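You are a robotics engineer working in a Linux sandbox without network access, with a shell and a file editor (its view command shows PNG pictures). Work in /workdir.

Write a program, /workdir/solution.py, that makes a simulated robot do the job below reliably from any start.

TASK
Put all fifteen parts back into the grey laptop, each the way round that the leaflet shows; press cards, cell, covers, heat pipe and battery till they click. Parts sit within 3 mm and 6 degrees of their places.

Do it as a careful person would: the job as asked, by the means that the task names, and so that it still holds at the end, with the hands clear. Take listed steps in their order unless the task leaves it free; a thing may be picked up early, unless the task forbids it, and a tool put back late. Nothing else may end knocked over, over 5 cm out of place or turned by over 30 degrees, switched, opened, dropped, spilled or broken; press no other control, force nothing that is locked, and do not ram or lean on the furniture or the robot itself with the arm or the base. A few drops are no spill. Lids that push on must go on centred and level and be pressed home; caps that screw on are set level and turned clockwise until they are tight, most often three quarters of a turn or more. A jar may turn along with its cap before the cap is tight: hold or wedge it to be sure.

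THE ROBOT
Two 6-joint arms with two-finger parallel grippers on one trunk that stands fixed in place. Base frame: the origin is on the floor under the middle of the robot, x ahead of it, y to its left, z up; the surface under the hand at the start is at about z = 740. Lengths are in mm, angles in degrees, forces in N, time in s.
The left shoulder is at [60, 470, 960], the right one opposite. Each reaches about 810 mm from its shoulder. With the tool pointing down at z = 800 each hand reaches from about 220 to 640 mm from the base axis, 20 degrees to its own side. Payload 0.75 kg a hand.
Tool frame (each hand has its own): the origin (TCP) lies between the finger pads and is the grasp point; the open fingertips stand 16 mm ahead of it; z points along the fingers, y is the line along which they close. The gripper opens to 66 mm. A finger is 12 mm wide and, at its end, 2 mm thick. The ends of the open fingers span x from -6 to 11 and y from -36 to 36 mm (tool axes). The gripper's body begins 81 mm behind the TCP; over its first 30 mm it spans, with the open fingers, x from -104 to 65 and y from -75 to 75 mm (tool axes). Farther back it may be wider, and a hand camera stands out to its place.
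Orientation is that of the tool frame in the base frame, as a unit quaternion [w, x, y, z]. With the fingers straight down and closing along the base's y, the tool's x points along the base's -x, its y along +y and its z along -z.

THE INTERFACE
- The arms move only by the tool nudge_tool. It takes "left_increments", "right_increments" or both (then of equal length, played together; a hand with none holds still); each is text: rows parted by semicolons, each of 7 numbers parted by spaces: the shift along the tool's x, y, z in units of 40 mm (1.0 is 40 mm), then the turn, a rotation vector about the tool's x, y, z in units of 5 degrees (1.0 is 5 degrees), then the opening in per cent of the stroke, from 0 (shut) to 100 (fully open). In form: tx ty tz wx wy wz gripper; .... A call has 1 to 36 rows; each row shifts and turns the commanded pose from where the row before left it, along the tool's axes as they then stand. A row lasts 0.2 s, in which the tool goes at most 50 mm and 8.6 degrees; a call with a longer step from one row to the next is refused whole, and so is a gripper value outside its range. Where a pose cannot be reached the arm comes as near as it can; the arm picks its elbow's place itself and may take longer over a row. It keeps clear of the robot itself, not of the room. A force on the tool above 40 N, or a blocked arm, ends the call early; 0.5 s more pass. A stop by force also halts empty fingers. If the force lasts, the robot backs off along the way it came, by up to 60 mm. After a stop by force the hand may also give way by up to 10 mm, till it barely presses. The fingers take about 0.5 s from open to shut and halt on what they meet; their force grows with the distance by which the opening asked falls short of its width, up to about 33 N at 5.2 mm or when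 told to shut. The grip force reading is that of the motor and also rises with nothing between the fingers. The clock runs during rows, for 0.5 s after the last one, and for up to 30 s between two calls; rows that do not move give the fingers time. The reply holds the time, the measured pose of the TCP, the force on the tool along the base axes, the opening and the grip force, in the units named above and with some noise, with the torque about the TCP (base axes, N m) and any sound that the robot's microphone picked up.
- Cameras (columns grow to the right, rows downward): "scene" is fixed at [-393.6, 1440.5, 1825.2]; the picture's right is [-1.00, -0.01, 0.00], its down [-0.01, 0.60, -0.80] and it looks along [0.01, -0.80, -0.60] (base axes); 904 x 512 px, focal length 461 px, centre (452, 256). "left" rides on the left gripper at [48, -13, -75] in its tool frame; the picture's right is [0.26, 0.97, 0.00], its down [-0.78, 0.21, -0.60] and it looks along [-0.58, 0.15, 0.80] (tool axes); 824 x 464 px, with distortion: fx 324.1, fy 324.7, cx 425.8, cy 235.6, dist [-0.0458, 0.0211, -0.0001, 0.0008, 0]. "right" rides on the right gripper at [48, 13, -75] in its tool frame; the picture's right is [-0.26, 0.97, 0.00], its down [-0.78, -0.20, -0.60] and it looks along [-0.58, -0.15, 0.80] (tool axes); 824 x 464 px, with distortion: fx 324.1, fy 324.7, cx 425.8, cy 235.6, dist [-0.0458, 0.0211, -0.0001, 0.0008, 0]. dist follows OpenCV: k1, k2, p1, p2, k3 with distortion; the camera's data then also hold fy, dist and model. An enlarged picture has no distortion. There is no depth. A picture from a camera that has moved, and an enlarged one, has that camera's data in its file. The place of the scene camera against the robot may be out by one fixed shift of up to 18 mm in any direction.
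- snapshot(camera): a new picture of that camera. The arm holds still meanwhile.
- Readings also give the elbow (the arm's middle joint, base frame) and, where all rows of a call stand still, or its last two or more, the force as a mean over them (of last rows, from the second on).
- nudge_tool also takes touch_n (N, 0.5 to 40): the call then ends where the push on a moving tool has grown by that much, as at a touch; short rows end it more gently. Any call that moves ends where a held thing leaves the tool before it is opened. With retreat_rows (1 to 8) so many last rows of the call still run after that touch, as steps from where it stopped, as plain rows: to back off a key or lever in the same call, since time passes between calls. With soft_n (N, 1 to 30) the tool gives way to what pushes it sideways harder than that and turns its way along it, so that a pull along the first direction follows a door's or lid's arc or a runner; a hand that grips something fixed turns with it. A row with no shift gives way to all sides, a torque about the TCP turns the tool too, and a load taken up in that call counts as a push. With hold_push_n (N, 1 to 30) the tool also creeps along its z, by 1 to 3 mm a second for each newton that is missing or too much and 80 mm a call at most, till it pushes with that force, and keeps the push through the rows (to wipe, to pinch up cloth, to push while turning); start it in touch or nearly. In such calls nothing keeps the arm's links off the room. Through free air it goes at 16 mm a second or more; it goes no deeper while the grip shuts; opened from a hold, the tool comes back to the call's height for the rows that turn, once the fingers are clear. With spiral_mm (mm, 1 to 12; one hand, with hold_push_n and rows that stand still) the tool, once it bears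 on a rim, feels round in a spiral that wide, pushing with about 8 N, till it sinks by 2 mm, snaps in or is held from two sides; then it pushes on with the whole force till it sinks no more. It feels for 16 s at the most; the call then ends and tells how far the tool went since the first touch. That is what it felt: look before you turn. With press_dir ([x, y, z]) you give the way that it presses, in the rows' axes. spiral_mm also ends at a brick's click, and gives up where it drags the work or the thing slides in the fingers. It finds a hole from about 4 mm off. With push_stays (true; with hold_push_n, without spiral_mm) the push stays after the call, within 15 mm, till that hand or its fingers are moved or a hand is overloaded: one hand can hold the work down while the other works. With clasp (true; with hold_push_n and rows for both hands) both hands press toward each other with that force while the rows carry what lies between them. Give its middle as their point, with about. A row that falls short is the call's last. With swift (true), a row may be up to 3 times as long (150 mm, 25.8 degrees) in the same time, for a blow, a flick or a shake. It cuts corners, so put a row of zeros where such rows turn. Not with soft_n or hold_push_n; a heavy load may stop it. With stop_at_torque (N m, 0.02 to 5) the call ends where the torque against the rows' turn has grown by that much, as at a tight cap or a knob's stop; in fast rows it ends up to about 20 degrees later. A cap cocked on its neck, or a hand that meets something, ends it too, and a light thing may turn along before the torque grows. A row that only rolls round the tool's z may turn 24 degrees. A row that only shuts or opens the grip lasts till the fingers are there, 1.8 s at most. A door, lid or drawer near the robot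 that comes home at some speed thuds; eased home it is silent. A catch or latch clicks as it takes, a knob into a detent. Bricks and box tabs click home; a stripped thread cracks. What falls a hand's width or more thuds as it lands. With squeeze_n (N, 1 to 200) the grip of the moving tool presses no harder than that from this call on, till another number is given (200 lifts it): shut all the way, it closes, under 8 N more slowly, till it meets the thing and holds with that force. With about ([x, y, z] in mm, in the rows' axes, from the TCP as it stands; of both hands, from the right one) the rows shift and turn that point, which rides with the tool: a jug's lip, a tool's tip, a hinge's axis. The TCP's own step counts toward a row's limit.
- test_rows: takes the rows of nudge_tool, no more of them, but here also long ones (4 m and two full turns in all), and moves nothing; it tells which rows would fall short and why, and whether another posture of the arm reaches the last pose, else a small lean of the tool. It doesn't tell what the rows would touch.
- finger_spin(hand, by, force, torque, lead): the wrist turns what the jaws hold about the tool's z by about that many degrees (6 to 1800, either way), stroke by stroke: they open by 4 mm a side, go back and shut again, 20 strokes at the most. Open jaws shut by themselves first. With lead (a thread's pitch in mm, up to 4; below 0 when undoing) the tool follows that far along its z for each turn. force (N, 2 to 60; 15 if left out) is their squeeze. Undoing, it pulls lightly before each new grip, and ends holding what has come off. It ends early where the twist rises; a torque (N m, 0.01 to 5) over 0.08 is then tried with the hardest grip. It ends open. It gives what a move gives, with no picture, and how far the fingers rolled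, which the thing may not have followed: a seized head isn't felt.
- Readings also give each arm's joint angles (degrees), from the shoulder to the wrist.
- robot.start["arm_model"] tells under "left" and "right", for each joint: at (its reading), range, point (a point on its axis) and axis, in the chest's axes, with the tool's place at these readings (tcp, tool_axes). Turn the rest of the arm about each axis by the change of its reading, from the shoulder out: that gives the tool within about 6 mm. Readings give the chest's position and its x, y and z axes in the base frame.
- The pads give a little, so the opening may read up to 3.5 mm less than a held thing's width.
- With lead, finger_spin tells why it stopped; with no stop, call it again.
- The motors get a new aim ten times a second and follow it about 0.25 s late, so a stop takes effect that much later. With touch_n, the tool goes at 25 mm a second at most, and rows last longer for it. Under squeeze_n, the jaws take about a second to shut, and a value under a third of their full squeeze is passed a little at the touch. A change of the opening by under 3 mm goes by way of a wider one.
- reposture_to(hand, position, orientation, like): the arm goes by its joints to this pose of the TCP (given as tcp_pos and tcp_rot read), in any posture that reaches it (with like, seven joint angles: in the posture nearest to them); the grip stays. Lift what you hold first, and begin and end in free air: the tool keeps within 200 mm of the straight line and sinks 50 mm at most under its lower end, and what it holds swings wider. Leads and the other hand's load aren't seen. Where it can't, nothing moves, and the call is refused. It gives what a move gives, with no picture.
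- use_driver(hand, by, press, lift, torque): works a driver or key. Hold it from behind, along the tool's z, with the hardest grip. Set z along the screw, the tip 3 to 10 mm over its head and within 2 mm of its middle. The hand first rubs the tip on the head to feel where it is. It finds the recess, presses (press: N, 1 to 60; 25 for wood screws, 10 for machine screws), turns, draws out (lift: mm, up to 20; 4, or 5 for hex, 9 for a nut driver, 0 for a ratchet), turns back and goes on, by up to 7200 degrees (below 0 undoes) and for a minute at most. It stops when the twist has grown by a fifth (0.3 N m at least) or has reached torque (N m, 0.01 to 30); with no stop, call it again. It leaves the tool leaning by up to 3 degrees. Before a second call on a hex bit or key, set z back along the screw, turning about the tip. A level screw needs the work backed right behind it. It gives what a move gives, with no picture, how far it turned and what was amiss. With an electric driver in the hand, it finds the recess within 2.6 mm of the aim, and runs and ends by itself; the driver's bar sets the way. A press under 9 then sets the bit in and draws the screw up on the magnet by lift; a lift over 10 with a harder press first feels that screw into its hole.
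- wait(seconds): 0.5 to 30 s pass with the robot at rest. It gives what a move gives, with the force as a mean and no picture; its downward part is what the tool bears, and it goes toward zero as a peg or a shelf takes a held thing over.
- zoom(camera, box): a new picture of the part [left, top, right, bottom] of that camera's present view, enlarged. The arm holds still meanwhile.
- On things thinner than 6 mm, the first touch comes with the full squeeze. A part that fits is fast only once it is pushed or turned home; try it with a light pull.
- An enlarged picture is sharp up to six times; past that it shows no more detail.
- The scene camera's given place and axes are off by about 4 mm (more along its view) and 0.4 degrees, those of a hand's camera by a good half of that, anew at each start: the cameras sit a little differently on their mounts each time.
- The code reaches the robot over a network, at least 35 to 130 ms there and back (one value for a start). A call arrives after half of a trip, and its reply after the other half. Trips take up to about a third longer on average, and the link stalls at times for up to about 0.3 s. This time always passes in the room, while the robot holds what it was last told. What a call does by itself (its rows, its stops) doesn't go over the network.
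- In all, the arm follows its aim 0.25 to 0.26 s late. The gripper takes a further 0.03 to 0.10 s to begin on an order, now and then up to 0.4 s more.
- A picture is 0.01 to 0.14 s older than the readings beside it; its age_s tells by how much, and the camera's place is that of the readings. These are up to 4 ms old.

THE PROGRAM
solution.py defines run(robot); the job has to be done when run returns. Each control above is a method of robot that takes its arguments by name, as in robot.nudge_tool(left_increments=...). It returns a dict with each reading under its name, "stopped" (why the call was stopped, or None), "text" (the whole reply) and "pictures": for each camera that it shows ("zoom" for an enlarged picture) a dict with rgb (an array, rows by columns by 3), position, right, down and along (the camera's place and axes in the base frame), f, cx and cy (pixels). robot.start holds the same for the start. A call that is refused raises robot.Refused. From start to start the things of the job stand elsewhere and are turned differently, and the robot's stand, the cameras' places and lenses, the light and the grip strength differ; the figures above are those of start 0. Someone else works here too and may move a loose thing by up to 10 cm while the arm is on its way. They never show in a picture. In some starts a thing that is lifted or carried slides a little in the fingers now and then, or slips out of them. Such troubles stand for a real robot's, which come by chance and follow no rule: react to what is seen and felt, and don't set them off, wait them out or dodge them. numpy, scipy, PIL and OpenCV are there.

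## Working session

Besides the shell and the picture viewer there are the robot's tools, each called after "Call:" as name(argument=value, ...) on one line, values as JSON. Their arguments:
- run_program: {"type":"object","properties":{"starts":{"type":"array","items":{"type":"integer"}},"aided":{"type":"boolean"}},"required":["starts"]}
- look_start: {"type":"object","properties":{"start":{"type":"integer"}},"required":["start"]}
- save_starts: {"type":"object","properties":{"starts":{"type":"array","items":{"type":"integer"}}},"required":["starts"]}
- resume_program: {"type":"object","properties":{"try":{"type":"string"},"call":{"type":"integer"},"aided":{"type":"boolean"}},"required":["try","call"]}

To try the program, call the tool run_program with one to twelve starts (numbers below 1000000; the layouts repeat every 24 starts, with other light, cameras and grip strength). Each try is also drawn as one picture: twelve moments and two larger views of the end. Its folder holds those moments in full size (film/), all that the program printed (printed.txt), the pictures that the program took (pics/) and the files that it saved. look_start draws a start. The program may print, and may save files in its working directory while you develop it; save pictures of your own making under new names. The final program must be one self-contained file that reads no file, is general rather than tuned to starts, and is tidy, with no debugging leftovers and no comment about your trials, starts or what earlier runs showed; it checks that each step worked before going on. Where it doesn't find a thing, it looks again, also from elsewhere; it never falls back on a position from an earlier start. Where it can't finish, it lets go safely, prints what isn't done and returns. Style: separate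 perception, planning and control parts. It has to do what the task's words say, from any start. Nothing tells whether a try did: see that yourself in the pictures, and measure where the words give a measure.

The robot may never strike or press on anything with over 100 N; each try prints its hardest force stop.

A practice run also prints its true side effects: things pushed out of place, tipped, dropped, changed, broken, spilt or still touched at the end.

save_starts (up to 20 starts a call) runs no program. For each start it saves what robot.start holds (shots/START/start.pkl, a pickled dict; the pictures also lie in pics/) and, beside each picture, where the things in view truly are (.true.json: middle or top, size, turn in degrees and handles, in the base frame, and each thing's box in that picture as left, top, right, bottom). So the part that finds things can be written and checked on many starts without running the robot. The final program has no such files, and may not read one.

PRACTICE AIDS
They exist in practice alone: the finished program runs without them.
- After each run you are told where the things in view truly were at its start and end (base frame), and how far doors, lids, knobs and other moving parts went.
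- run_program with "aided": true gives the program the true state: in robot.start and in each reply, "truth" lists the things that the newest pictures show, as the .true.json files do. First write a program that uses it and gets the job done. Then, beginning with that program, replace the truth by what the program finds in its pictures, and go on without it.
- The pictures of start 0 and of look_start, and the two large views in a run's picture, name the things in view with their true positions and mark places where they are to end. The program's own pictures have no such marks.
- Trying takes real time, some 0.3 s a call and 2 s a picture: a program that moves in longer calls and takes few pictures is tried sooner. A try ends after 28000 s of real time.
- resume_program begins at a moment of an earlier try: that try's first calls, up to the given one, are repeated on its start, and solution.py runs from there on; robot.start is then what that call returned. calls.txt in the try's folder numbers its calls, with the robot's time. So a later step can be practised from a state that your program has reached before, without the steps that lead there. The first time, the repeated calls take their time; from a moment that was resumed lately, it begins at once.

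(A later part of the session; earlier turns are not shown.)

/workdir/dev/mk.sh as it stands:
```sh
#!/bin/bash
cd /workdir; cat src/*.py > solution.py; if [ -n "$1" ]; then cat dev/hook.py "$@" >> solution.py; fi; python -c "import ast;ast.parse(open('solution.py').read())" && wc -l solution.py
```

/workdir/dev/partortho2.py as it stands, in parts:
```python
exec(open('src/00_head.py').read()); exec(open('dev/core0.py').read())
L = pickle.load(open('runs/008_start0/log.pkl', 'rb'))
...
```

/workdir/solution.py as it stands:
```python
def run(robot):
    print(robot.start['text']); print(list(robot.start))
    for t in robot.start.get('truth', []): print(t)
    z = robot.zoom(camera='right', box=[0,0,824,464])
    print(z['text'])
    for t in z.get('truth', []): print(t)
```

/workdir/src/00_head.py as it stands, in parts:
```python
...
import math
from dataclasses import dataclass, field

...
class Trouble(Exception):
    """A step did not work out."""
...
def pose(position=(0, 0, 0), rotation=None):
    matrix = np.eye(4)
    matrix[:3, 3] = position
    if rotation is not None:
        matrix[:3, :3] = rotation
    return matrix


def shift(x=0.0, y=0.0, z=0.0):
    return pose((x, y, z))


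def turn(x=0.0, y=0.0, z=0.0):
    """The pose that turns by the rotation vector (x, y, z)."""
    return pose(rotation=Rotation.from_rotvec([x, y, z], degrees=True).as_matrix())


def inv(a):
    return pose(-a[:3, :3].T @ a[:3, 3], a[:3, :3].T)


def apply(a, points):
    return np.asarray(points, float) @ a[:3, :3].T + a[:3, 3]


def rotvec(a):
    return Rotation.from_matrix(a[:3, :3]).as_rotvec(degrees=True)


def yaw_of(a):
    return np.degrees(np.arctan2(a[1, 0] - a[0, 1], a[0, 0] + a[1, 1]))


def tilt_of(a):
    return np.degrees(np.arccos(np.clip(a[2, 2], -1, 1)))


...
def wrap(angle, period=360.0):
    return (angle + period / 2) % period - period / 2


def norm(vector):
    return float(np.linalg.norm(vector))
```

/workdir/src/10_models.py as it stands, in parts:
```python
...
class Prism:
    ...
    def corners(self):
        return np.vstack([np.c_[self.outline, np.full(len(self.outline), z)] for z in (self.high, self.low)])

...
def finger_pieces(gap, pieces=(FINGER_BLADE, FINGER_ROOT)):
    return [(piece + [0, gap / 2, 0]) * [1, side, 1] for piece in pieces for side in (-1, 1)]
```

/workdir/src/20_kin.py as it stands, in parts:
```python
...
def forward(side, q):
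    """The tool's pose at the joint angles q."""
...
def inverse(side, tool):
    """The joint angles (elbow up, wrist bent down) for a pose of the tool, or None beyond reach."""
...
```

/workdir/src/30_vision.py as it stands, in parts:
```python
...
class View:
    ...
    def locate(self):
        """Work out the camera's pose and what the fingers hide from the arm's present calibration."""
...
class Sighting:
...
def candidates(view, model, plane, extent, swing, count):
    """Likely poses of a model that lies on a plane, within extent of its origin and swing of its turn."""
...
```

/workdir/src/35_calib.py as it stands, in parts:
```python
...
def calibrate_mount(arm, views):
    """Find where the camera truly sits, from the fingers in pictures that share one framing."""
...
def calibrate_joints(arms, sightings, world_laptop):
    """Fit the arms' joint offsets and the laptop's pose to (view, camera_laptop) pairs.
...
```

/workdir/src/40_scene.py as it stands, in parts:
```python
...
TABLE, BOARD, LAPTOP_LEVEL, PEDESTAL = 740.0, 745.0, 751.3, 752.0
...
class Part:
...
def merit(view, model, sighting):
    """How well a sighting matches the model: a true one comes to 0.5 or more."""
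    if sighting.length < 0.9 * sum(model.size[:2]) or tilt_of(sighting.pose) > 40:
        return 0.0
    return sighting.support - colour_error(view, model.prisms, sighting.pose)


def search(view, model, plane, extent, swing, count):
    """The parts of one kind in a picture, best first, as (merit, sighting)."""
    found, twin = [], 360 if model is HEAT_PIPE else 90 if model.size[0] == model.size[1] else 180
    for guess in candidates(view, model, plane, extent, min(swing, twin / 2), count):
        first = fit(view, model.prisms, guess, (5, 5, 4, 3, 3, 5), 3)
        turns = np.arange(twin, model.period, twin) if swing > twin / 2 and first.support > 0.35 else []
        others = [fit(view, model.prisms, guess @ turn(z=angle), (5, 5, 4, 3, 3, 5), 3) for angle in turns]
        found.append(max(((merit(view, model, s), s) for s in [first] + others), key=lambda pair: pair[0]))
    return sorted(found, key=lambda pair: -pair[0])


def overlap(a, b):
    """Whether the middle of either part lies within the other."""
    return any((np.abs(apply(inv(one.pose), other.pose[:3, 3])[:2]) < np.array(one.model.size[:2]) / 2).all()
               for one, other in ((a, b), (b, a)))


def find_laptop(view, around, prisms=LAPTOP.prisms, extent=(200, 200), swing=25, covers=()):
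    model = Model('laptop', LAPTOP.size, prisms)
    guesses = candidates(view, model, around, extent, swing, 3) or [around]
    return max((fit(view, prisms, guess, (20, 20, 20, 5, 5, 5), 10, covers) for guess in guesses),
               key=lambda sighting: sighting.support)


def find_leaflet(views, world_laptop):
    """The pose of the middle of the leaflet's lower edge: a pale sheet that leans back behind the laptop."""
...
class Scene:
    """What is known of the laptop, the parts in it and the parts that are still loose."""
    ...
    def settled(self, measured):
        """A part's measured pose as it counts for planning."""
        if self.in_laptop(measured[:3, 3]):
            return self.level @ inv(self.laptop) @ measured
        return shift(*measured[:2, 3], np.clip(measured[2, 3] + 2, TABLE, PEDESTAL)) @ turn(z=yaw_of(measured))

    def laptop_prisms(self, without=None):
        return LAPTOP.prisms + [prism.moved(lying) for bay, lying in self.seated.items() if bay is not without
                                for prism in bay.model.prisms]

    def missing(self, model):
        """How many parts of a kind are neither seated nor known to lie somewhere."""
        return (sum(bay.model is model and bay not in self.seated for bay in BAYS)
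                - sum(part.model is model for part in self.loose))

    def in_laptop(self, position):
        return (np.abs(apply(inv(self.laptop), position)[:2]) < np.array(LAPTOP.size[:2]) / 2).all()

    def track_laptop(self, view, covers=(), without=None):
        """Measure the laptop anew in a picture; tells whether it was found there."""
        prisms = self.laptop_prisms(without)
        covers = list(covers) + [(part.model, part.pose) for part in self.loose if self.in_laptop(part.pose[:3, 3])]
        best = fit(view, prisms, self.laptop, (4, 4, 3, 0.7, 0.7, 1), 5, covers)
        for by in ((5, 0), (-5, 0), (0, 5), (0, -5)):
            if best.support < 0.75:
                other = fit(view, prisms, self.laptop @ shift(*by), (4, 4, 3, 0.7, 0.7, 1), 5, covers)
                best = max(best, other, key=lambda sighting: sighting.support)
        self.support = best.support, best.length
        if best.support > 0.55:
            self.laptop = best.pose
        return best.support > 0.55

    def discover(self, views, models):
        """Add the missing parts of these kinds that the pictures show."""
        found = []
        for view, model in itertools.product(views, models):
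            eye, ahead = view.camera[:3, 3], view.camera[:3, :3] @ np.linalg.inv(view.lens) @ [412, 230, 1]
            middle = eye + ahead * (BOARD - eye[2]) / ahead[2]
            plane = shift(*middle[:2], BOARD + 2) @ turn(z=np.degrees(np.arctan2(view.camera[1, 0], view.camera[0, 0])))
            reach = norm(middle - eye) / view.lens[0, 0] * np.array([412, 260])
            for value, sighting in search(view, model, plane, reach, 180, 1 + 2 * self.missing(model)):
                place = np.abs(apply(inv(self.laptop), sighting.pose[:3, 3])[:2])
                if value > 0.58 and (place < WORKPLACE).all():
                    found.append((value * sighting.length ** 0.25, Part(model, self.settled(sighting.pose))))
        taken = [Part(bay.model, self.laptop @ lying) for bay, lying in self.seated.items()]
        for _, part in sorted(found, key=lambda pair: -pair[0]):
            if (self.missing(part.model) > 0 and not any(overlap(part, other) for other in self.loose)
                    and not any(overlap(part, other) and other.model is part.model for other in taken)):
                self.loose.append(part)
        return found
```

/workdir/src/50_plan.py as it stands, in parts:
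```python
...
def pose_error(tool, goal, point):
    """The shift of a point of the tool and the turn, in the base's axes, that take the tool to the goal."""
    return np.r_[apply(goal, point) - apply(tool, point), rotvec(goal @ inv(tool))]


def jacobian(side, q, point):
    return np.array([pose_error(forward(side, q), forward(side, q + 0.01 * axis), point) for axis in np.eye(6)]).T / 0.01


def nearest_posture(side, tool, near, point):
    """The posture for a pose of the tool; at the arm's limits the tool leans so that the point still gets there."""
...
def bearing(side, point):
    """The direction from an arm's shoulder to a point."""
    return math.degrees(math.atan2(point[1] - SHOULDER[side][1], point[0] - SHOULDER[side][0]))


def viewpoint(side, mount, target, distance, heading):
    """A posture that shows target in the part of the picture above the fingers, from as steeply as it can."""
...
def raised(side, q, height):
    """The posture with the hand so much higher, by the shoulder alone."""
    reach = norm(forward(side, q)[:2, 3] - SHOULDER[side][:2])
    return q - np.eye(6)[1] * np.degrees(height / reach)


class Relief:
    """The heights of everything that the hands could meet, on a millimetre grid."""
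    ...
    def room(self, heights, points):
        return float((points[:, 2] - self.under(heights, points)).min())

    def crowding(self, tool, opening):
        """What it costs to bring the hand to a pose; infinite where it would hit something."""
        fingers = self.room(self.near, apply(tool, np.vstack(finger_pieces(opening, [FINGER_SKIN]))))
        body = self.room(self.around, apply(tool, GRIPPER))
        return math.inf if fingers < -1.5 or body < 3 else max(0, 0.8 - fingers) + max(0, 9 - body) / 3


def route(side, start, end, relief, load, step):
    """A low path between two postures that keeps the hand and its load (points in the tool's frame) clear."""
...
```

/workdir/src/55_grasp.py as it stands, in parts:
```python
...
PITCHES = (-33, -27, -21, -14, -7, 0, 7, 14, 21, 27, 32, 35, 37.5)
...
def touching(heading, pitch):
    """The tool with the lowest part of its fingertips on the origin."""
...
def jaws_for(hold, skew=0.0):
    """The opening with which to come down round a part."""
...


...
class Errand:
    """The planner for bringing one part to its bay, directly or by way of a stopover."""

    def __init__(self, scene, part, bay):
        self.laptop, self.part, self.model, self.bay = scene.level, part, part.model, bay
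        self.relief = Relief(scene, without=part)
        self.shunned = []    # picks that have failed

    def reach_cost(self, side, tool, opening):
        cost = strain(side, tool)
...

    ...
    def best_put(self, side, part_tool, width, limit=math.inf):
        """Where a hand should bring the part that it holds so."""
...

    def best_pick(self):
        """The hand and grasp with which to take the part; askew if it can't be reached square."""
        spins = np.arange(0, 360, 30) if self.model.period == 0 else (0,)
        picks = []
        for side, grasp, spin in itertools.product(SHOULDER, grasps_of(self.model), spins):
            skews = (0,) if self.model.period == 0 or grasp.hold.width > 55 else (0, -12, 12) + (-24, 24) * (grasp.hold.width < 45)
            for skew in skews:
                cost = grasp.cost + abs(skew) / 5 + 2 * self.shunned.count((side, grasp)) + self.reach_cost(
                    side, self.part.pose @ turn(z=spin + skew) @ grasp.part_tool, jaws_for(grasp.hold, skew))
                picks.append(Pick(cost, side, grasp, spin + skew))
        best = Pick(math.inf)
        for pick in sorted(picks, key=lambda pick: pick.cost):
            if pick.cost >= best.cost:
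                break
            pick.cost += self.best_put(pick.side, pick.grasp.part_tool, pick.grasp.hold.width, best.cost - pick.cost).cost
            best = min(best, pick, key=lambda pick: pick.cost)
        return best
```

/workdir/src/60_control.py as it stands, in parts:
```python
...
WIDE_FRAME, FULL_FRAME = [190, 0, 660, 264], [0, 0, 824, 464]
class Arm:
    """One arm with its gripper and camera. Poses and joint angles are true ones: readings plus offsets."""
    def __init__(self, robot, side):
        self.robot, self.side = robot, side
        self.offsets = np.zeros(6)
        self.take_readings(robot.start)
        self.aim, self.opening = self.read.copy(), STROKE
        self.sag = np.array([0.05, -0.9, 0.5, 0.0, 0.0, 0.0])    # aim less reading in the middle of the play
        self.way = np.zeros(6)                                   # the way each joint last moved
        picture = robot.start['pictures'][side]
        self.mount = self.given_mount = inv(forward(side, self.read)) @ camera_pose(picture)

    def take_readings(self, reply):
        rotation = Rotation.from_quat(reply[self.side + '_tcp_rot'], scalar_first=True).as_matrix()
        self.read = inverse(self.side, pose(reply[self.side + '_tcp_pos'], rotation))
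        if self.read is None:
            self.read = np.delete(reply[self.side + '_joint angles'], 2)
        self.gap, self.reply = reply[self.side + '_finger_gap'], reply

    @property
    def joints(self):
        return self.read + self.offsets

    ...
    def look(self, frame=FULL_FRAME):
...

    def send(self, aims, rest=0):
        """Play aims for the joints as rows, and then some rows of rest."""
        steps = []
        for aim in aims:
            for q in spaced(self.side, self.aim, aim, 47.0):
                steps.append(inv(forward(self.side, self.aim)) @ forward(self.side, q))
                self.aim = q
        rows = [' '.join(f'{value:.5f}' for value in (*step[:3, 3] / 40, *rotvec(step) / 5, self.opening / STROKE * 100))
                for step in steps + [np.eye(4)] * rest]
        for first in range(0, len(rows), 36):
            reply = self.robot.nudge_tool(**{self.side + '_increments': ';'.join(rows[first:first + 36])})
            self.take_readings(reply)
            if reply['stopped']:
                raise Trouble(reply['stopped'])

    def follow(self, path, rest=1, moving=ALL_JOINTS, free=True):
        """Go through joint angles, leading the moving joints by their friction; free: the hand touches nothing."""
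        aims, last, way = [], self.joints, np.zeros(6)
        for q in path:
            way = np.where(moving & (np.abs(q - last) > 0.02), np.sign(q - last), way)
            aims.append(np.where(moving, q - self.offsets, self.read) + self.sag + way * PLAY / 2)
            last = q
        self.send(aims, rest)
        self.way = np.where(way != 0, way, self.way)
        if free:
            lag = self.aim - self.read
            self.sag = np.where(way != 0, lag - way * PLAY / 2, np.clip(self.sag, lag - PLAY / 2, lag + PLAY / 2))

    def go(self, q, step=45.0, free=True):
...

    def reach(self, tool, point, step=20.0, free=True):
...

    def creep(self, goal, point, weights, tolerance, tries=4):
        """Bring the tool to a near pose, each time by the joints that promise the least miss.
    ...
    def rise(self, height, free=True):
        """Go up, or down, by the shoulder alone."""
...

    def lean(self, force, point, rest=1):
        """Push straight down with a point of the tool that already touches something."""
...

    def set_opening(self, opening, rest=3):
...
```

View /tmp/a.png

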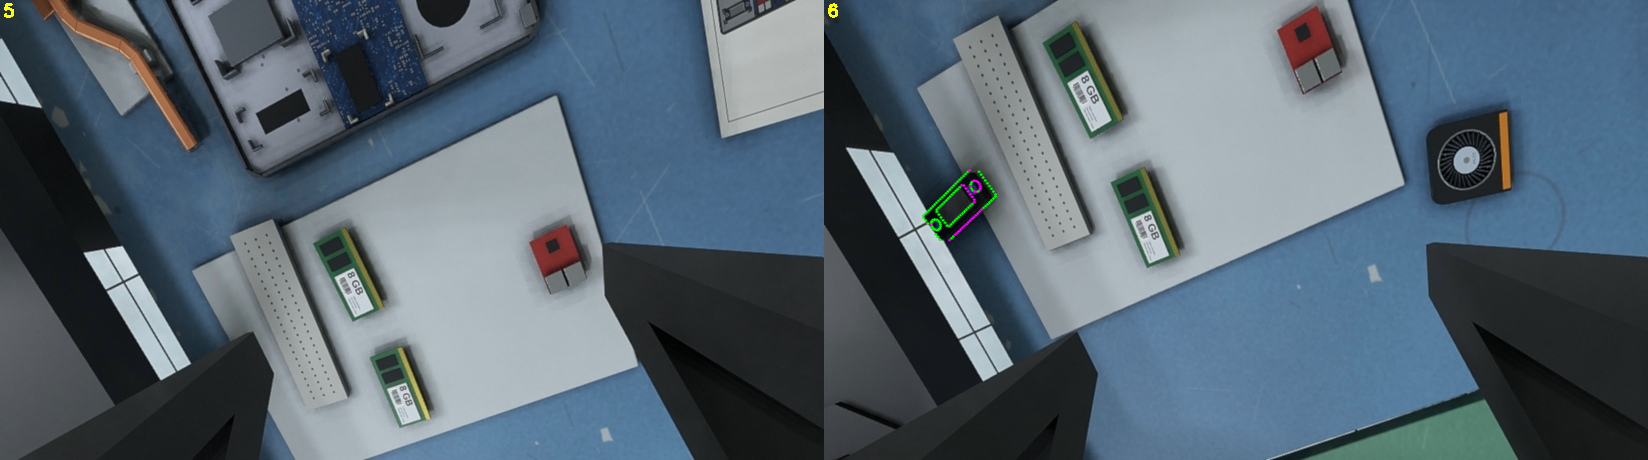

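```bash
cd /workdir; python - <<'E'
import re
def sub(f, a, b, n=1):
    s = open(f).read(); assert s.count(a) >= 1, (f, a); open(f, 'w').write(s.replace(a, b, n))
sub('src/00_head.py', 'from dataclasses import dataclass, field', 'from dataclasses import dataclass')
sub('src/40_scene.py', '''def overlap(a, b):''', '''def sight(view, model, guess, doubt, covers=()):
    """Measure a part in a close picture. It lies within about doubt (mm) of the guess and is seldom tilted from it."""
    steady = fit(view, model.prisms, guess, (doubt, doubt, doubt, 0.7, 0.7, 4), doubt, covers)
    others = [fit(view, model.prisms, steady.pose, (doubt, doubt, doubt, 6, 6, 4), 2.5, covers)]
    if max(steady.support, others[0].support) < 0.85:
        for start in candidates(view, model, guess, (8 + 2 * doubt, 8 + 2 * doubt), 12, 2):
            steady = max(steady, fit(view, model.prisms, start, (3, 3, 5, 0.7, 0.7, 4), 3, covers), key=backing)
            others.append(fit(view, model.prisms, start, (3, 3, 5, 6, 6, 4), 3, covers))
    tilted = max(others, key=backing)
    return tilted if backing(tilted) > backing(steady) + 0.06 else steady


def identify(view, model, guess):
    """The pose of a part near the guess, whichever way round it lies, or None."""
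    twin = twin_turn(model)
    sightings = [sight(view, model, guess @ turn(z=angle), 6) for angle in np.arange(0, model.period or 1, twin)]
    value, best = max(((merit(view, model, s), s) for s in sightings), key=lambda pair: pair[0])
    return best.pose if value > 0.45 else None


def overlap(a, b):''')
sub('src/40_scene.py', '''def search(view, model, plane, extent, swing, count):''', '''def backing(sighting):
    return sighting.support * (sighting.length > 45)


def twin_turn(model):
    """The turn after which a part's outline looks the same."""
    return 360 if model is HEAT_PIPE else 90 if model.size[0] == model.size[1] else 180


def search(view, model, plane, extent, swing, count):''')
sub('src/40_scene.py', "found, twin = [], 360 if model is HEAT_PIPE else 90 if model.size[0] == model.size[1] else 180", "found, twin = [], twin_turn(model)")
s = open('src/40_scene.py').read()
a = s.index('    def track_laptop'); b = s.index('    def discover')
s = s[:a] + '''    def covers(self):
        return [(part.model, part.pose) for part in self.loose if self.in_laptop(part.pose[:3, 3])]

    def track_laptop(self, view, covers=(), without=None):
        """Measure the laptop anew in a close picture; tells whether it was found there."""
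        prisms, covers = self.laptop_prisms(without), list(covers) + self.covers()
        best = Sighting(self.laptop)
        for by in ((0, 0), (5, 0), (-5, 0), (0, 5), (0, -5)):
            if best.support < 0.75:
                best = max(best, fit(view, prisms, self.level @ shift(*by), (4, 4, 2, 0.5, 0.5, 1), 5, covers), key=backing)
        self.support = best.support, best.length
        if best.support > 0.55:
            self.laptop = best.pose
        return best.support > 0.55

''' + s[b:]
open('src/40_scene.py', 'w').write(s)

sub('src/55_grasp.py', '''    def __init__(self, scene, part, bay):
        self.laptop, self.part, self.model, self.bay = scene.level, part, part.model, bay
        self.relief = Relief(scene, without=part)
        self.shunned = []    # picks that have failed
''', '''    def __init__(self, scene, part, bay):
        self.laptop, self.part, self.model, self.bay = scene.level, part, part.model, bay
        self.relief = Relief(scene, without=part)
''')
sub('src/55_grasp.py', '''    def best_pick(self):
        """The hand and grasp with which to take the part; askew if it can't be reached square."""''', '''    def best_pick(self, tried):
        """The hand and grasp with which to take the part: askew if need be, and unlike the picks already tried."""''')
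sub('src/55_grasp.py', '''                cost = grasp.cost + abs(skew) / 5 + 2 * self.shunned.count((side, grasp)) + self.reach_cost(''', '''                repeats = sum(pick.side == side and pick.grasp is grasp for pick in tried)
                cost = grasp.cost + abs(skew) / 5 + repeats + self.reach_cost(''')
open('src/55_grasp.py', 'a').write('''
    def widest_jaws(self, pick):
        """The opening with which to come down round the part: wider than needed where there is room."""
        tool, hold = self.part.pose @ turn(z=pick.spin) @ pick.grasp.part_tool, pick.grasp.hold
        needed = jaws_for(hold, wrap(pick.spin) * (self.model.period > 0))
        openings = np.minimum(needed + np.array([0, 2, 4, 6]), STROKE)
        costs = np.maximum.accumulate([self.relief.crowding(tool, opening) for opening in openings])
        return float(openings[costs <= costs[0] + 0.1][-1])

    def best_press(self, point, arm):
        """The hand and its pose for pressing on a point with shut fingertips, if possible the arm that is there."""
        options = []
        for side, heading, pitch in itertools.product(SHOULDER, range(0, 360, 20), PITCHES):
            tool = shift(*point) @ touching(heading, pitch)
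            cost = ((pitch - 12) / 15) ** 2 + self.reach_cost(side, shift(z=1) @ tool, 0)
            options.append((cost + (norm(rotvec(inv(arm.tool) @ tool)) / 60 if side == arm.side else 4), side, tool))
        cost, side, tool = min(options, key=lambda option: option[0])
        if cost == math.inf:
            raise Trouble(f'the {self.model.name} cannot be pressed')
        return side, tool
''')
sub('src/60_control.py', '''        self.way = np.zeros(6)                                   # the way each joint last moved
''', '''        self.way = np.zeros(6)                                   # the way each joint last moved
        self.snaps, self.halted = 0, False
''')
sub('src/60_control.py', '''        self.gap, self.reply = reply[self.side + '_finger_gap'], reply
''', '''        self.gap, self.reply = reply[self.side + '_finger_gap'], reply

    def holds(self, width):
        return self.opening == 0 and self.gap > width / 2
''')
sub('src/60_control.py', '''            self.take_readings(reply)
            if reply['stopped']:
                raise Trouble(reply['stopped'])
''', '''            self.take_readings(reply)
            self.snaps += 'snap' in str(reply.get('heard'))
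            if reply['stopped']:
                self.aim, self.halted = self.read + self.sag, True
                raise Trouble(reply['stopped'])

    def regain(self):
        """After a stop the robot's aim is not known: give it a new one outright. The hand must be in free air."""
        if self.halted:
            self.aim = np.clip(self.read + self.sag, LOWEST_JOINTS, HIGHEST_JOINTS)
            tool = forward(self.side, self.aim)
            self.take_readings(self.robot.reposture_to(
                hand=self.side, position=tool[:3, 3].tolist(), like=np.insert(self.aim, 2, 0).tolist(),
                orientation=Rotation.from_matrix(tool[:3, :3]).as_quat(scalar_first=True).tolist()))
            self.halted = False
''')
E
cat > src/70_job.py <<'E'

# ---------------------------------------------------------------- the job

TIP = FINGERTIP.mean(0)
ATTEMPTS = 8
SPOTS = [(u, v) for u in (-480, -290, -100, 100, 290, 480) for v in (-140, 130)]    # of a close search, from the laptop


def weighing(height, tilt, yaw):
    """Weights for Arm.creep: what an error in height (per mm) and in tilt and yaw (per degree) counts for."""
    return np.diag([1, 1, height, tilt, tilt, yaw])


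def corners_of(model):
    return np.vstack([prism.corners() for prism in model.prisms])


def deviation(model, wanted, found):
    """How far a part is from a pose: sideways and upward (mm), and turned and tilted (degrees)."""
    error = inv(wanted) @ found
    return norm(error[:2, 3]), error[2, 3], abs(wrap(yaw_of(error), model.period)) if model.period else 0.0, tilt_of(error)


class Job:
    def __init__(self, robot):
        self.arms = {side: Arm(robot, side) for side in ('right', 'left')}
        self.scene, self.busy = None, None

    # ---- getting about

    def travel(self, arm, end, load=()):
        """Take an arm to a posture, clear of what is known; load: points on what it holds, in the tool's frame."""
        if self.scene is None:
            return arm.go(end)
        fingers = np.vstack(finger_pieces(arm.opening, [FINGERTIP]))
        arm.follow(route(arm.side, arm.joints, end, Relief(self.scene), np.vstack([fingers, *load]), 30.0 if load else 42.0))

    def travel_to(self, arm, tool, load=()):
        near = inverse(arm.side, tool)
        self.travel(arm, nearest_posture(arm.side, tool, arm.joints if near is None else near, TIP), load)

    def back_off(self, arm):
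        """Lift the hand off whatever it is at."""
        for _ in range(3):
            try:
                if apply(arm.tool, TIP)[2] < PEDESTAL + 35:
                    arm.reach(shift(z=30) @ arm.tool, TIP, 8, free=not arm.halted)
                return arm.regain()
            except Trouble as trouble:
                print(f'backing off: {trouble}')

    def park(self, arm):
        outward = -SENSE[arm.side]
        self.travel(arm, viewpoint(arm.side, arm.mount, [400, outward * 520, LAPTOP_LEVEL], 330, -outward * 75))

    def use(self, side):
        """The arm of that side, once the other one is out of its way."""
        if self.busy not in (None, self.arms[side]):
            self.park(self.busy)
        self.busy = self.arms[side]
        return self.busy

    # ---- looking round

    def overlook(self, side, target, distance, heading, load=()):
        """A wide picture of a place, or None if that arm cannot get there."""
        for swerve in (0, 25, -25, 60, -60):
            q = viewpoint(side, self.arms[side].mount, target, distance, heading + swerve)
            if q is not None and (self.scene is None or Relief(self.scene).crowding(forward(side, q), STROKE) == 0):
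                self.travel(self.use(side), q, load)
                return self.busy.look(WIDE_FRAME)
        return None

    def survey(self):
        """Find the laptop, calibrate both arms on it, and find the leaflet and the parts."""
        self.park(self.arms['left'])
        for y in (40, -90, 170):
            view = self.overlook('right', [500, y, LAPTOP_LEVEL], 450, 165)
            first = find_laptop(view, shift(520, y, LAPTOP_LEVEL) @ turn(z=-90))
            if first.support > 0.6:
                break
        else:
            raise Trouble('the laptop is not in sight')
        scene, marks, sweeps = Scene(first.pose), [view], []
        for side in self.arms:
            outward = -SENSE[side]
            for u, v, distance, swing in ((0, -110, 380, 180), (50, -30, 260, 90), (50, -30, 260, -90), (0, -30, 300, -40)):
                target = apply(scene.level, [-outward * u, v, 0])
                marks.append(self.overlook(side, target, distance, bearing(side, target) + outward * swing))
            for u in (250, 420):
                sweeps.append(self.overlook(side, apply(scene.level, [-outward * u, 0, 0]), 450, -outward * 80))
        marks, sweeps, self.scene = [view for view in marks if view], [view for view in sweeps if view], scene
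        self.calibrate(marks, sweeps)
        scene.leaflet = find_leaflet(marks + sweeps, scene.laptop)
        scene.discover(marks, [HEAT_PIPE])
        scene.discover(sweeps, scene.wanted())
        self.seek()

    def calibrate(self, marks, others):
        for arm in self.arms.values():
            calibrate_mount(arm, [view for view in marks + others if view.arm is arm])
        sightings = []
        for view in marks:
            view.locate()
            seen = find_laptop(view, self.scene.level, extent=(70, 70), swing=9)
            if seen.support > 0.6:
                sightings.append((view, inv(view.camera) @ seen.pose))
        self.scene.laptop, _ = calibrate_joints(list(self.arms.values()), sightings, self.scene.level)
        for view in marks + others:
            view.locate()

    def seek(self, near=None):
        """Look from closer at one place after another, the nearest first, till no part is missing."""
        scene = self.scene
        spots = [apply(scene.level, [u, v, -5]) for u, v in SPOTS] + ([] if near is None else [np.r_[near[:2], BOARD]])
        near = self.busy.tool[:3, 3] if near is None else near
        for spot in sorted(spots, key=lambda spot: norm(spot[:2] - near[:2])):
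            for side in sorted(self.arms, key=lambda side: norm(spot - SHOULDER[side]) - 150 * (self.arms[side] is self.busy)):
                if scene.wanted() and (view := self.overlook(side, spot, 320, SENSE[side] * 85)):
                    scene.discover([view], scene.wanted())
                    break

    def refind_laptop(self, arm, model=None, held=None):
        """Look for the laptop from above, perhaps with a part in the hand."""
        scene, load = self.scene, () if model is None else [apply(held, corners_of(model))]
        for u in (0, -90, 90):
            target = apply(scene.level, [u, -20, 0])
            if view := self.overlook(arm.side, target, 380, bearing(arm.side, target) - SENSE[arm.side] * 90, load):
                covers = scene.covers() + ([] if model is None else [(model, view.tool @ held)])
                seen = find_laptop(view, scene.level, scene.laptop_prisms(), (130, 130), 30, covers)
                if seen.support > 0.55:
                    scene.laptop = seen.pose
                    return
        raise Trouble('the laptop is not in sight')

    def measure(self, view, model, guess, doubt):
        sighting = sight(view, model, guess, doubt)
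        if backing(sighting) < 0.5:
            raise Trouble(f'the {model.name} is not where it should be')
        return sighting.pose

    def measure_both(self, arm, model, guess, doubt):
        """Measure a part and the laptop below it in one picture; returns the part's pose."""
        view = arm.look()
        found = self.measure(view, model, guess, doubt)
        if not self.scene.track_laptop(view, [(model, found)]):
            raise Trouble('the laptop is not where it should be')
        return found

    # ---- handling a part

    def approach(self, errand, pick):
        """Bring the open hand over the part and see how it lies; None if that calls for a new plan."""
        arm, part = self.use(pick.side), errand.part
        arm.opening = errand.widest_jaws(pick)
        self.travel_to(arm, shift(z=40) @ part.pose @ turn(z=pick.spin) @ pick.grasp.part_tool)
        lying = identify(arm.look(), part.model, part.pose)
        if lying is None:
            raise Trouble(f'the {part.model.name} is no longer where it was')
        aside, _, turned, _ = deviation(part.model, part.pose, lying)
        part.pose = self.scene.settled(lying)
        return lying if aside < 14 and turned < 10 else None

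    def grip(self, arm, model, lying, pick):
        """Come down round the part, take it and lift it; returns its pose in the tool's frame."""
        hold, part_tool = pick.grasp.hold, turn(z=pick.spin) @ pick.grasp.part_tool
        above = shift(z=model.size[2] - hold.height + 5)
        arm.reach(above @ lying @ part_tool, TIP)
        lying = self.measure(arm.look(), model, lying, 3)
        arm.creep(above @ lying @ part_tool, TIP, weighing(0.25, 0.4, 0.3), 1.5)
        arm.reach(shift(z=0.7) @ lying @ part_tool, TIP, 5)
        lying = self.measure(arm.look(), model, lying, 2)
        arm.creep(lying @ part_tool, TIP, weighing(2, 0.4, 0.3), 2.0, 3)
        held = inv(arm.tool) @ lying
        held[1, 3] = inv(part_tool)[1, 3]
        arm.set_opening(0, 4)
        if not hold.width - 4 < arm.gap < hold.width + 4:
            raise Trouble(f'the fingers missed the {model.name}')
        arm.reach(shift(z=22) @ arm.tool, TIP, 8)
        view = arm.look()
        return inv(view.tool) @ self.measure(view, model, view.tool @ held @ turn(z=wrap(pick.spin) * (model.period > 0)), 3)

    def land(self, arm, model, held, standing, hover):
        """Set the held part down at a pose in the laptop's frame; returns how it is held then."""
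        scene, lever = self.scene, math.radians(min(model.radius, 70))
        for attempt in range(5):
            landing = nearest_posture(arm.side, scene.laptop @ shift(z=1.5) @ standing @ inv(held), arm.joints, held[:3, 3])
            over = raised(arm.side, landing, hover - 1.5)
            if attempt == 0:
                arm.go(over, 12)
            else:
                weights = weighing(1, 0.35 * lever, lever)
                down = weights @ jacobian(arm.side, arm.joints, held[:3, 3])[:, 1]
                weights = (np.eye(6) - 0.8 * np.outer(down, down) / (down @ down)) @ weights
                arm.creep(forward(arm.side, over), held[:3, 3], weights, 0.7, 5)
                arm.rise(-(inv(scene.laptop @ standing) @ arm.tool @ held)[2, 3] - 1.5, free=False)
            held = inv(arm.tool) @ self.measure_both(arm, model, arm.tool @ held, 2)
            aside, _, turned, _ = deviation(model, scene.laptop @ standing, arm.tool @ held)
            if attempt and aside + turned * lever < 1.5 + 0.4 * attempt:
                break
            if 0 < attempt < 4:
                arm.rise(hover + 1.5)
        return held

    def push(self, arm, point, forces):
        """Press down harder and harder till a snap is heard."""
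        before = arm.snaps
        for force in forces:
            if arm.snaps == before:
                arm.lean(force, point)
        arm.lean(0, point, 0)

    def let_go(self, arm, width):
        arm.set_opening(width + 5)
        arm.reach(shift(z=25) @ arm.tool, TIP, 8)

    def deliver(self, errand, arm, held, width):
        """Carry the held part to its bay or a stopover and let go of it there; returns which."""
        scene, model, bay = self.scene, errand.model, errand.bay
        for _ in range(4):
            put = errand.best_put(arm.side, inv(held), width)
            if put.lying is None:
                break
            try:
                self.travel_to(arm, shift(z=28) @ scene.laptop @ put.standing @ inv(held), [apply(held, corners_of(model))])
                before, held = held, inv(arm.tool) @ self.measure_both(arm, model, arm.tool @ held, 2)
                if norm(pose_error(before, held, np.zeros(3))) > 4:
                    continue
                snaps = arm.snaps
                hover = max(post.high for post in bay.guides) - bay.seat[2, 3] + 3.5 if put.final else 6
                self.land(arm, model, held, put.standing, hover)
                if put.final and bay.presses and arm.snaps == snaps and tilt_of(put.standing) < 6:
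                    self.push(arm, TIP, (5, 10))
                self.let_go(arm, width)
                return put
            except Trouble as trouble:
                if not arm.holds(width):
                    raise
                print(f'{model.name}: {trouble}')
                self.back_off(arm)
                self.refind_laptop(arm, model, held)
                errand = Errand(scene, errand.part, bay)
        self.travel_to(arm, shift(z=25) @ errand.part.pose @ inv(held), [apply(held, corners_of(model))])
        arm.reach(errand.part.pose @ inv(held), TIP, 5, free=False)
        self.let_go(arm, width)
        raise Trouble(f'the {model.name} had to be put back')

    def inspect(self, arm, model, lying):
        """Where a part that should lie so in the laptop truly lies, in the laptop's frame."""
        found = self.measure_both(arm, model, self.scene.laptop @ lying, 3)
        return inv(self.scene.laptop) @ found

    def press(self, errand, arm, lying):
        """Press on the middle of a part with shut fingertips; returns the arm that did."""
        model, scene = errand.model, self.scene
        top = max(prism.high for prism in model.prisms if cv2.pointPolygonTest(prism.outline.astype(np.float32), (0, 0), True) > -4)
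        side, tool = errand.best_press(apply(scene.level @ lying, [0, 0, top]), arm)
        arm, tool = self.use(side), scene.laptop @ inv(scene.level) @ tool
        arm.opening = 0
        self.travel_to(arm, shift(z=25) @ tool)
        arm.go(raised(side, nearest_posture(side, tool, arm.joints, TIP), 6), 10)
        arm.creep(forward(side, raised(side, nearest_posture(side, tool, arm.joints, TIP), 6)), TIP, weighing(0.5, 0.1, 0.1), 1.5)
        snaps = arm.snaps
        arm.rise(tool[2, 3] - arm.tool[2, 3] - 2, free=False)
        if arm.snaps == snaps:
            self.push(arm, TIP, (6, 12, 18, 24))
        arm.reach(shift(z=25) @ arm.tool, TIP, 10)
        arm.set_opening(STROKE)
        return arm

    # ---- one bay after another

    def fetch(self, part, bay, tried):
        """Move a part one stage toward its bay, and seat it if it gets there."""
        scene, model, errand = self.scene, part.model, Errand(self.scene, part, bay)
        pick = errand.best_pick(tried)
        if pick.side is None:
            raise Trouble(f'the {model.name} is out of reach')
        lying = self.approach(errand, pick)
        if lying is None:
            return
        tried.append(pick)
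        arm = self.arms[pick.side]
        held = self.grip(arm, model, lying, pick)
        scene.loose.remove(part)
        snaps = sum(arm.snaps for arm in self.arms.values())
        put = self.deliver(errand, arm, held, pick.grasp.hold.width)
        lying = self.inspect(arm, model, put.lying)
        for _ in range(2):
            clicked = not bay.presses or sum(arm.snaps for arm in self.arms.values()) > snaps
            aside, high, turned, tilt = deviation(model, bay.seat, lying)
            if clicked or not put.final or aside > 3.5 or turned > 7:
                break
            arm = self.press(errand, arm, lying)
            lying = self.inspect(arm, model, put.lying)
        clicked = not bay.presses or sum(arm.snaps for arm in self.arms.values()) > snaps
        aside, high, turned, tilt = deviation(model, bay.seat, lying)
        if clicked and (bay.presses or high < 2 and tilt < 3) and aside < 2.4 and turned < 4.5:
            scene.seated[bay] = bay.seat @ shift(*(inv(bay.seat) @ lying)[:2, 3]) @ turn(z=yaw_of(lying))
        else:
            part.pose = scene.level @ lying
            scene.loose.append(part)

    def refit(self, bay):
        """Try to fill a bay."""
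        scene, tried = self.scene, []
        for _ in range(ATTEMPTS):
            parts = [part for part in scene.loose if part.model is bay.model]
            if bay in scene.seated or not parts:
                return
            part = max(parts, key=lambda part: 1e3 * scene.in_laptop(part.pose[:3, 3])
                       + np.sign(bay.seat[0, 3]) * apply(inv(scene.laptop), part.pose[:3, 3])[0])
            try:
                self.fetch(part, bay, tried)
            except Trouble as trouble:
                print(f'{bay.model.name}: {trouble}')
                self.recover(part)

    def recover(self, part):
        """Free the hand and look for a part that is not where it was thought to be."""
        arm, scene = self.busy, self.scene
        near = part.pose[:3, 3] if part in scene.loose else apply(arm.tool, TIP)
        if arm.opening == 0:
            arm.set_opening(arm.gap + 8)
        self.back_off(arm)
        arm.opening = STROKE
        scene.loose = [other for other in scene.loose if other is not part]
        self.seek(near)


def run(robot):
    job = Job(robot)
    try:
        job.survey()
        for bay in BAYS:
            job.refit(bay)
    except (Trouble, robot.Refused) as trouble:
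        print(f'giving up: {trouble}')
    job.park(job.busy)
    left = [bay.model.name for bay in BAYS if job.scene is None or bay not in job.scene.seated]
    print('not fitted: ' + ', '.join(left) if left else 'all fifteen parts are fitted')
E
python - <<'E'
def sub(f, a, b, n=1):
    s = open(f).read(); assert s.count(a) >= 1, (f, a); open(f, 'w').write(s.replace(a, b, n))
sub('/workdir/src/40_scene.py', '''    def in_laptop(self, position):''', '''    def wanted(self):
        """The kinds of part that are missing."""
        return [model for model in dict.fromkeys(bay.model for bay in BAYS) if self.missing(model) > 0]

    def in_laptop(self, position):''')
E
cat > dev/hook.py <<'E'

# ---- development only
import pickle, time, traceback, base64, zlib, sys, builtins
np.set_printoptions(suppress=True, precision=2, linewidth=200)
LOG, SEEN, MOVES, NOW, CALLS, STATES, TAG, JOB = [], [], [], [0.0], [0], [], [''], []
def note(*a): builtins.print(f'{NOW[0]:6.1f} #{CALLS[0]}', *a, flush=True)
def print(*a): note('!!', *a)
def wrapped(owner, name):
    def deco(f):
        old = owner[name] if isinstance(owner, dict) else getattr(owner, name)
        new = lambda *a, **k: f(old, *a, **k)
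        owner.__setitem__(name, new) if isinstance(owner, dict) else setattr(owner, name, new)
    return deco
G = globals()
@wrapped(Arm, 'look')
def _(old, self, *a):
    v = old(self, *a); v.number = len(LOG); s = JOB[0].scene
    LOG.append(dict(side=self.side, jpg=cv2.imencode('.jpg', v.image.astype('u1'), [1, 96])[1], lens=v.lens, joints=v.joints, gap=v.gap, offsets=self.offsets.copy(), mount=self.mount.copy(), given=self.given_mount, t=self.reply['time_s'], tag=TAG[0], by=sys._getframe(2).f_code.co_name + '/' + sys._getframe(3).f_code.co_name, call=CALLS[0],
                    seated=s and {BAYS.index(b): T for b, T in s.seated.items()}, loose=s and [(p.model.name, p.pose) for p in s.loose], laptop=s and s.laptop))
    return v
@wrapped(Arm, 'send')
def _(old, self, aims, rest=0):
    before = self.aim.copy(), self.read.copy()
    try: old(self, aims, rest)
    finally:
        r = self.reply; NOW[0] = r['time_s']
        MOVES.append(dict(side=self.side, before=before, aim=self.aim.copy(), read=self.read.copy(), n=len(aims), t=r['time_s'], sag=self.sag.copy(), force=r[self.side + '_ft_force'], torque=r[self.side + '_ft_torque'], gap=self.gap, opening=self.opening, call=CALLS[0], by=sys._getframe(2).f_code.co_name))
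        if r.get('heard') or r['stopped']: note('    heard', r.get('heard'), 'stopped', r['stopped'])
@wrapped(G, 'sight')
def _(old, view, model, guess, doubt, *a):
    s = old(view, model, guess, doubt, *a); SEEN.append((view.number, model.name, s.pose, guess, s.support))
    note('    sight', view.number, f'{s.support:.2f} {s.length:.0f}', s.pose[:3, 3] - guess[:3, 3], rotvec(inv(guess) @ s.pose), 'at', s.pose[:3, 3].round(1), f'tilt {tilt_of(s.pose):.1f}'); return s
@wrapped(Scene, 'track_laptop')
def _(old, self, view, *a):
    b = self.laptop; r = old(self, view, *a); SEEN.append((view.number, 'laptop', self.laptop, b, self.support[0]))
    note('    laptop', view.number, f'{self.support[0]:.2f} {self.support[1]:.0f}', self.laptop[:3, 3] - b[:3, 3], rotvec(inv(self.level) @ self.laptop), f'z {self.laptop[2, 3]:.1f}'); return r
@wrapped(Scene, 'discover')
def _(old, self, views, models):
    before = list(self.loose); r = old(self, views, models)
    note('  discover', [v.number for v in views], len(models), [(p.model.name, *p.pose[:2, 3].round().astype(int).tolist(), round(yaw_of(p.pose))) for p in self.loose if p not in before]); return r
@wrapped(G, 'calibrate_joints')
def _(old, arms, *a):
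    r = old(arms, *a); note('calibrated', r[0][:3, 3], r[1], [arm.offsets for arm in arms]); return r
@wrapped(Arm, 'creep')
def _(old, self, goal, point, *a):
    c, e = CALLS[0], pose_error(self.tool, goal, point); r = old(self, goal, point, *a)
    note('    creep', CALLS[0] - c, e.round(1), '->', pose_error(self.tool, goal, point).round(1), f'{r:.1f}'); return r
@wrapped(Errand, 'best_pick')
def _(old, self, tried):
    p = old(self, tried)
    if p.side: note('PICK', self.model.name, self.part.pose[:3, 3].round(), p.side, f'cost {p.cost:.1f} pitch {np.degrees(np.arcsin(p.grasp.part_tool[2, 0])):.0f} spin {p.spin} width {p.grasp.hold.width} at', apply(p.grasp.part_tool, TIP).round(0))
    return p
@wrapped(Job, 'grip')
def _(old, self, arm, model, lying, pick):
    r = old(self, arm, model, lying, pick); note(f'  held gap {arm.gap}', 'tip in part', apply(inv(r), FINGERTIP).round(1).tolist(), 'turn', rotvec(r @ pick.grasp.part_tool).round(1)); return r
@wrapped(Job, 'land')
def _(old, self, arm, model, held, standing, hover):
    note('  land at', standing[:3, 3], round(tilt_of(standing))); r = old(self, arm, model, held, standing, hover)
    e = inv(self.scene.laptop @ standing) @ arm.tool @ r; note('  landed', e[:3, 3], rotvec(e)); return r
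@wrapped(Arm, 'lean')
def _(old, self, force, point, *a):
    old(self, force, point, *a); note('    lean', force, apply(inv(JOB[0].scene.laptop) @ self.tool, point), self.reply[self.side + '_ft_force'])
@wrapped(Job, 'inspect')
def _(old, self, arm, model, lying):
    r = old(self, arm, model, lying); note('  LIES', model.name, (inv(lying) @ r)[:3, 3], rotvec(inv(lying) @ r)); return r
@wrapped(Job, 'refit')
def _(old, self, bay):
    STATES.append(state(self)); TAG[0] = BAYS.index(bay); note('== bay', TAG[0], bay.model.name, 'state', len(STATES) - 1); old(self, bay)
    note('== done' if bay in self.scene.seated else '== FAILED', TAG[0])
@wrapped(Job, '__init__')
def _(old, self, robot): JOB[:] = [self]; old(self, robot)
class Counting:
    def __init__(s, robot): s.robot = robot; s.start = robot.start; s.Refused = robot.Refused
    def __getattr__(s, name):
        f = getattr(s.robot, name)
        def g(**kw): CALLS[0] += 1; return f(**kw)
        return g
def dump(**extra): pickle.dump(dict(views=LOG, seen=SEEN, moves=MOVES, states=STATES, **extra), open('log.pkl', 'wb'))
def state(job):
    s = job.scene
    return dict(calls=CALLS[0], bay=len(STATES), arms={k: {n: v for n, v in a.__dict__.items() if n not in ('robot', 'reply')} for k, a in job.arms.items()},
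                busy=job.busy and job.busy.side, laptop=s.laptop, leaflet=s.leaflet, loose=[(p.model.name, p.pose) for p in s.loose], seated={BAYS.index(b): T for b, T in s.seated.items()})
def restore(robot, st):
    job = Job.__new__(Job); job.arms = {}; CALLS[0] = st['calls']; models = {b.model.name: b.model for b in BAYS}; JOB[:] = [job]
    for k, d in st['arms'].items():
        a = job.arms[k] = Arm.__new__(Arm); a.robot, a.reply = robot, robot.start; a.__dict__.update(d)
    job.busy = job.arms.get(st['busy']); s = job.scene = Scene(st['laptop']); s.leaflet = st['leaflet']
    s.loose = [Part(models[n], T) for n, T in st['loose']]; s.seated = {BAYS[k]: T for k, T in st['seated'].items()}
    return job
_run = run
def run(robot):
    t = time.process_time()
    try: _run(Counting(robot))
    except Exception: traceback.print_exc(file=sys.stdout)
    note('cpu', round(time.process_time() - t), 'views', len(LOG)); dump()
E
dev/mk.sh /dev/null
```

```text
1609 solution.py
```

```bash
cd /workdir; sed -i 's/held\[1, 3\] = inv(part_tool)\[1, 3\]/held[1, 3] = inv(pick.grasp.part_tool)[1, 3]/' src/70_job.py; dev/mk.sh /dev/null; python -m pyflakes solution.py 2>&1 | grep -v redefinition | head
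```

```text
1609 solution.py
python3.13: No module named pyflakes
```

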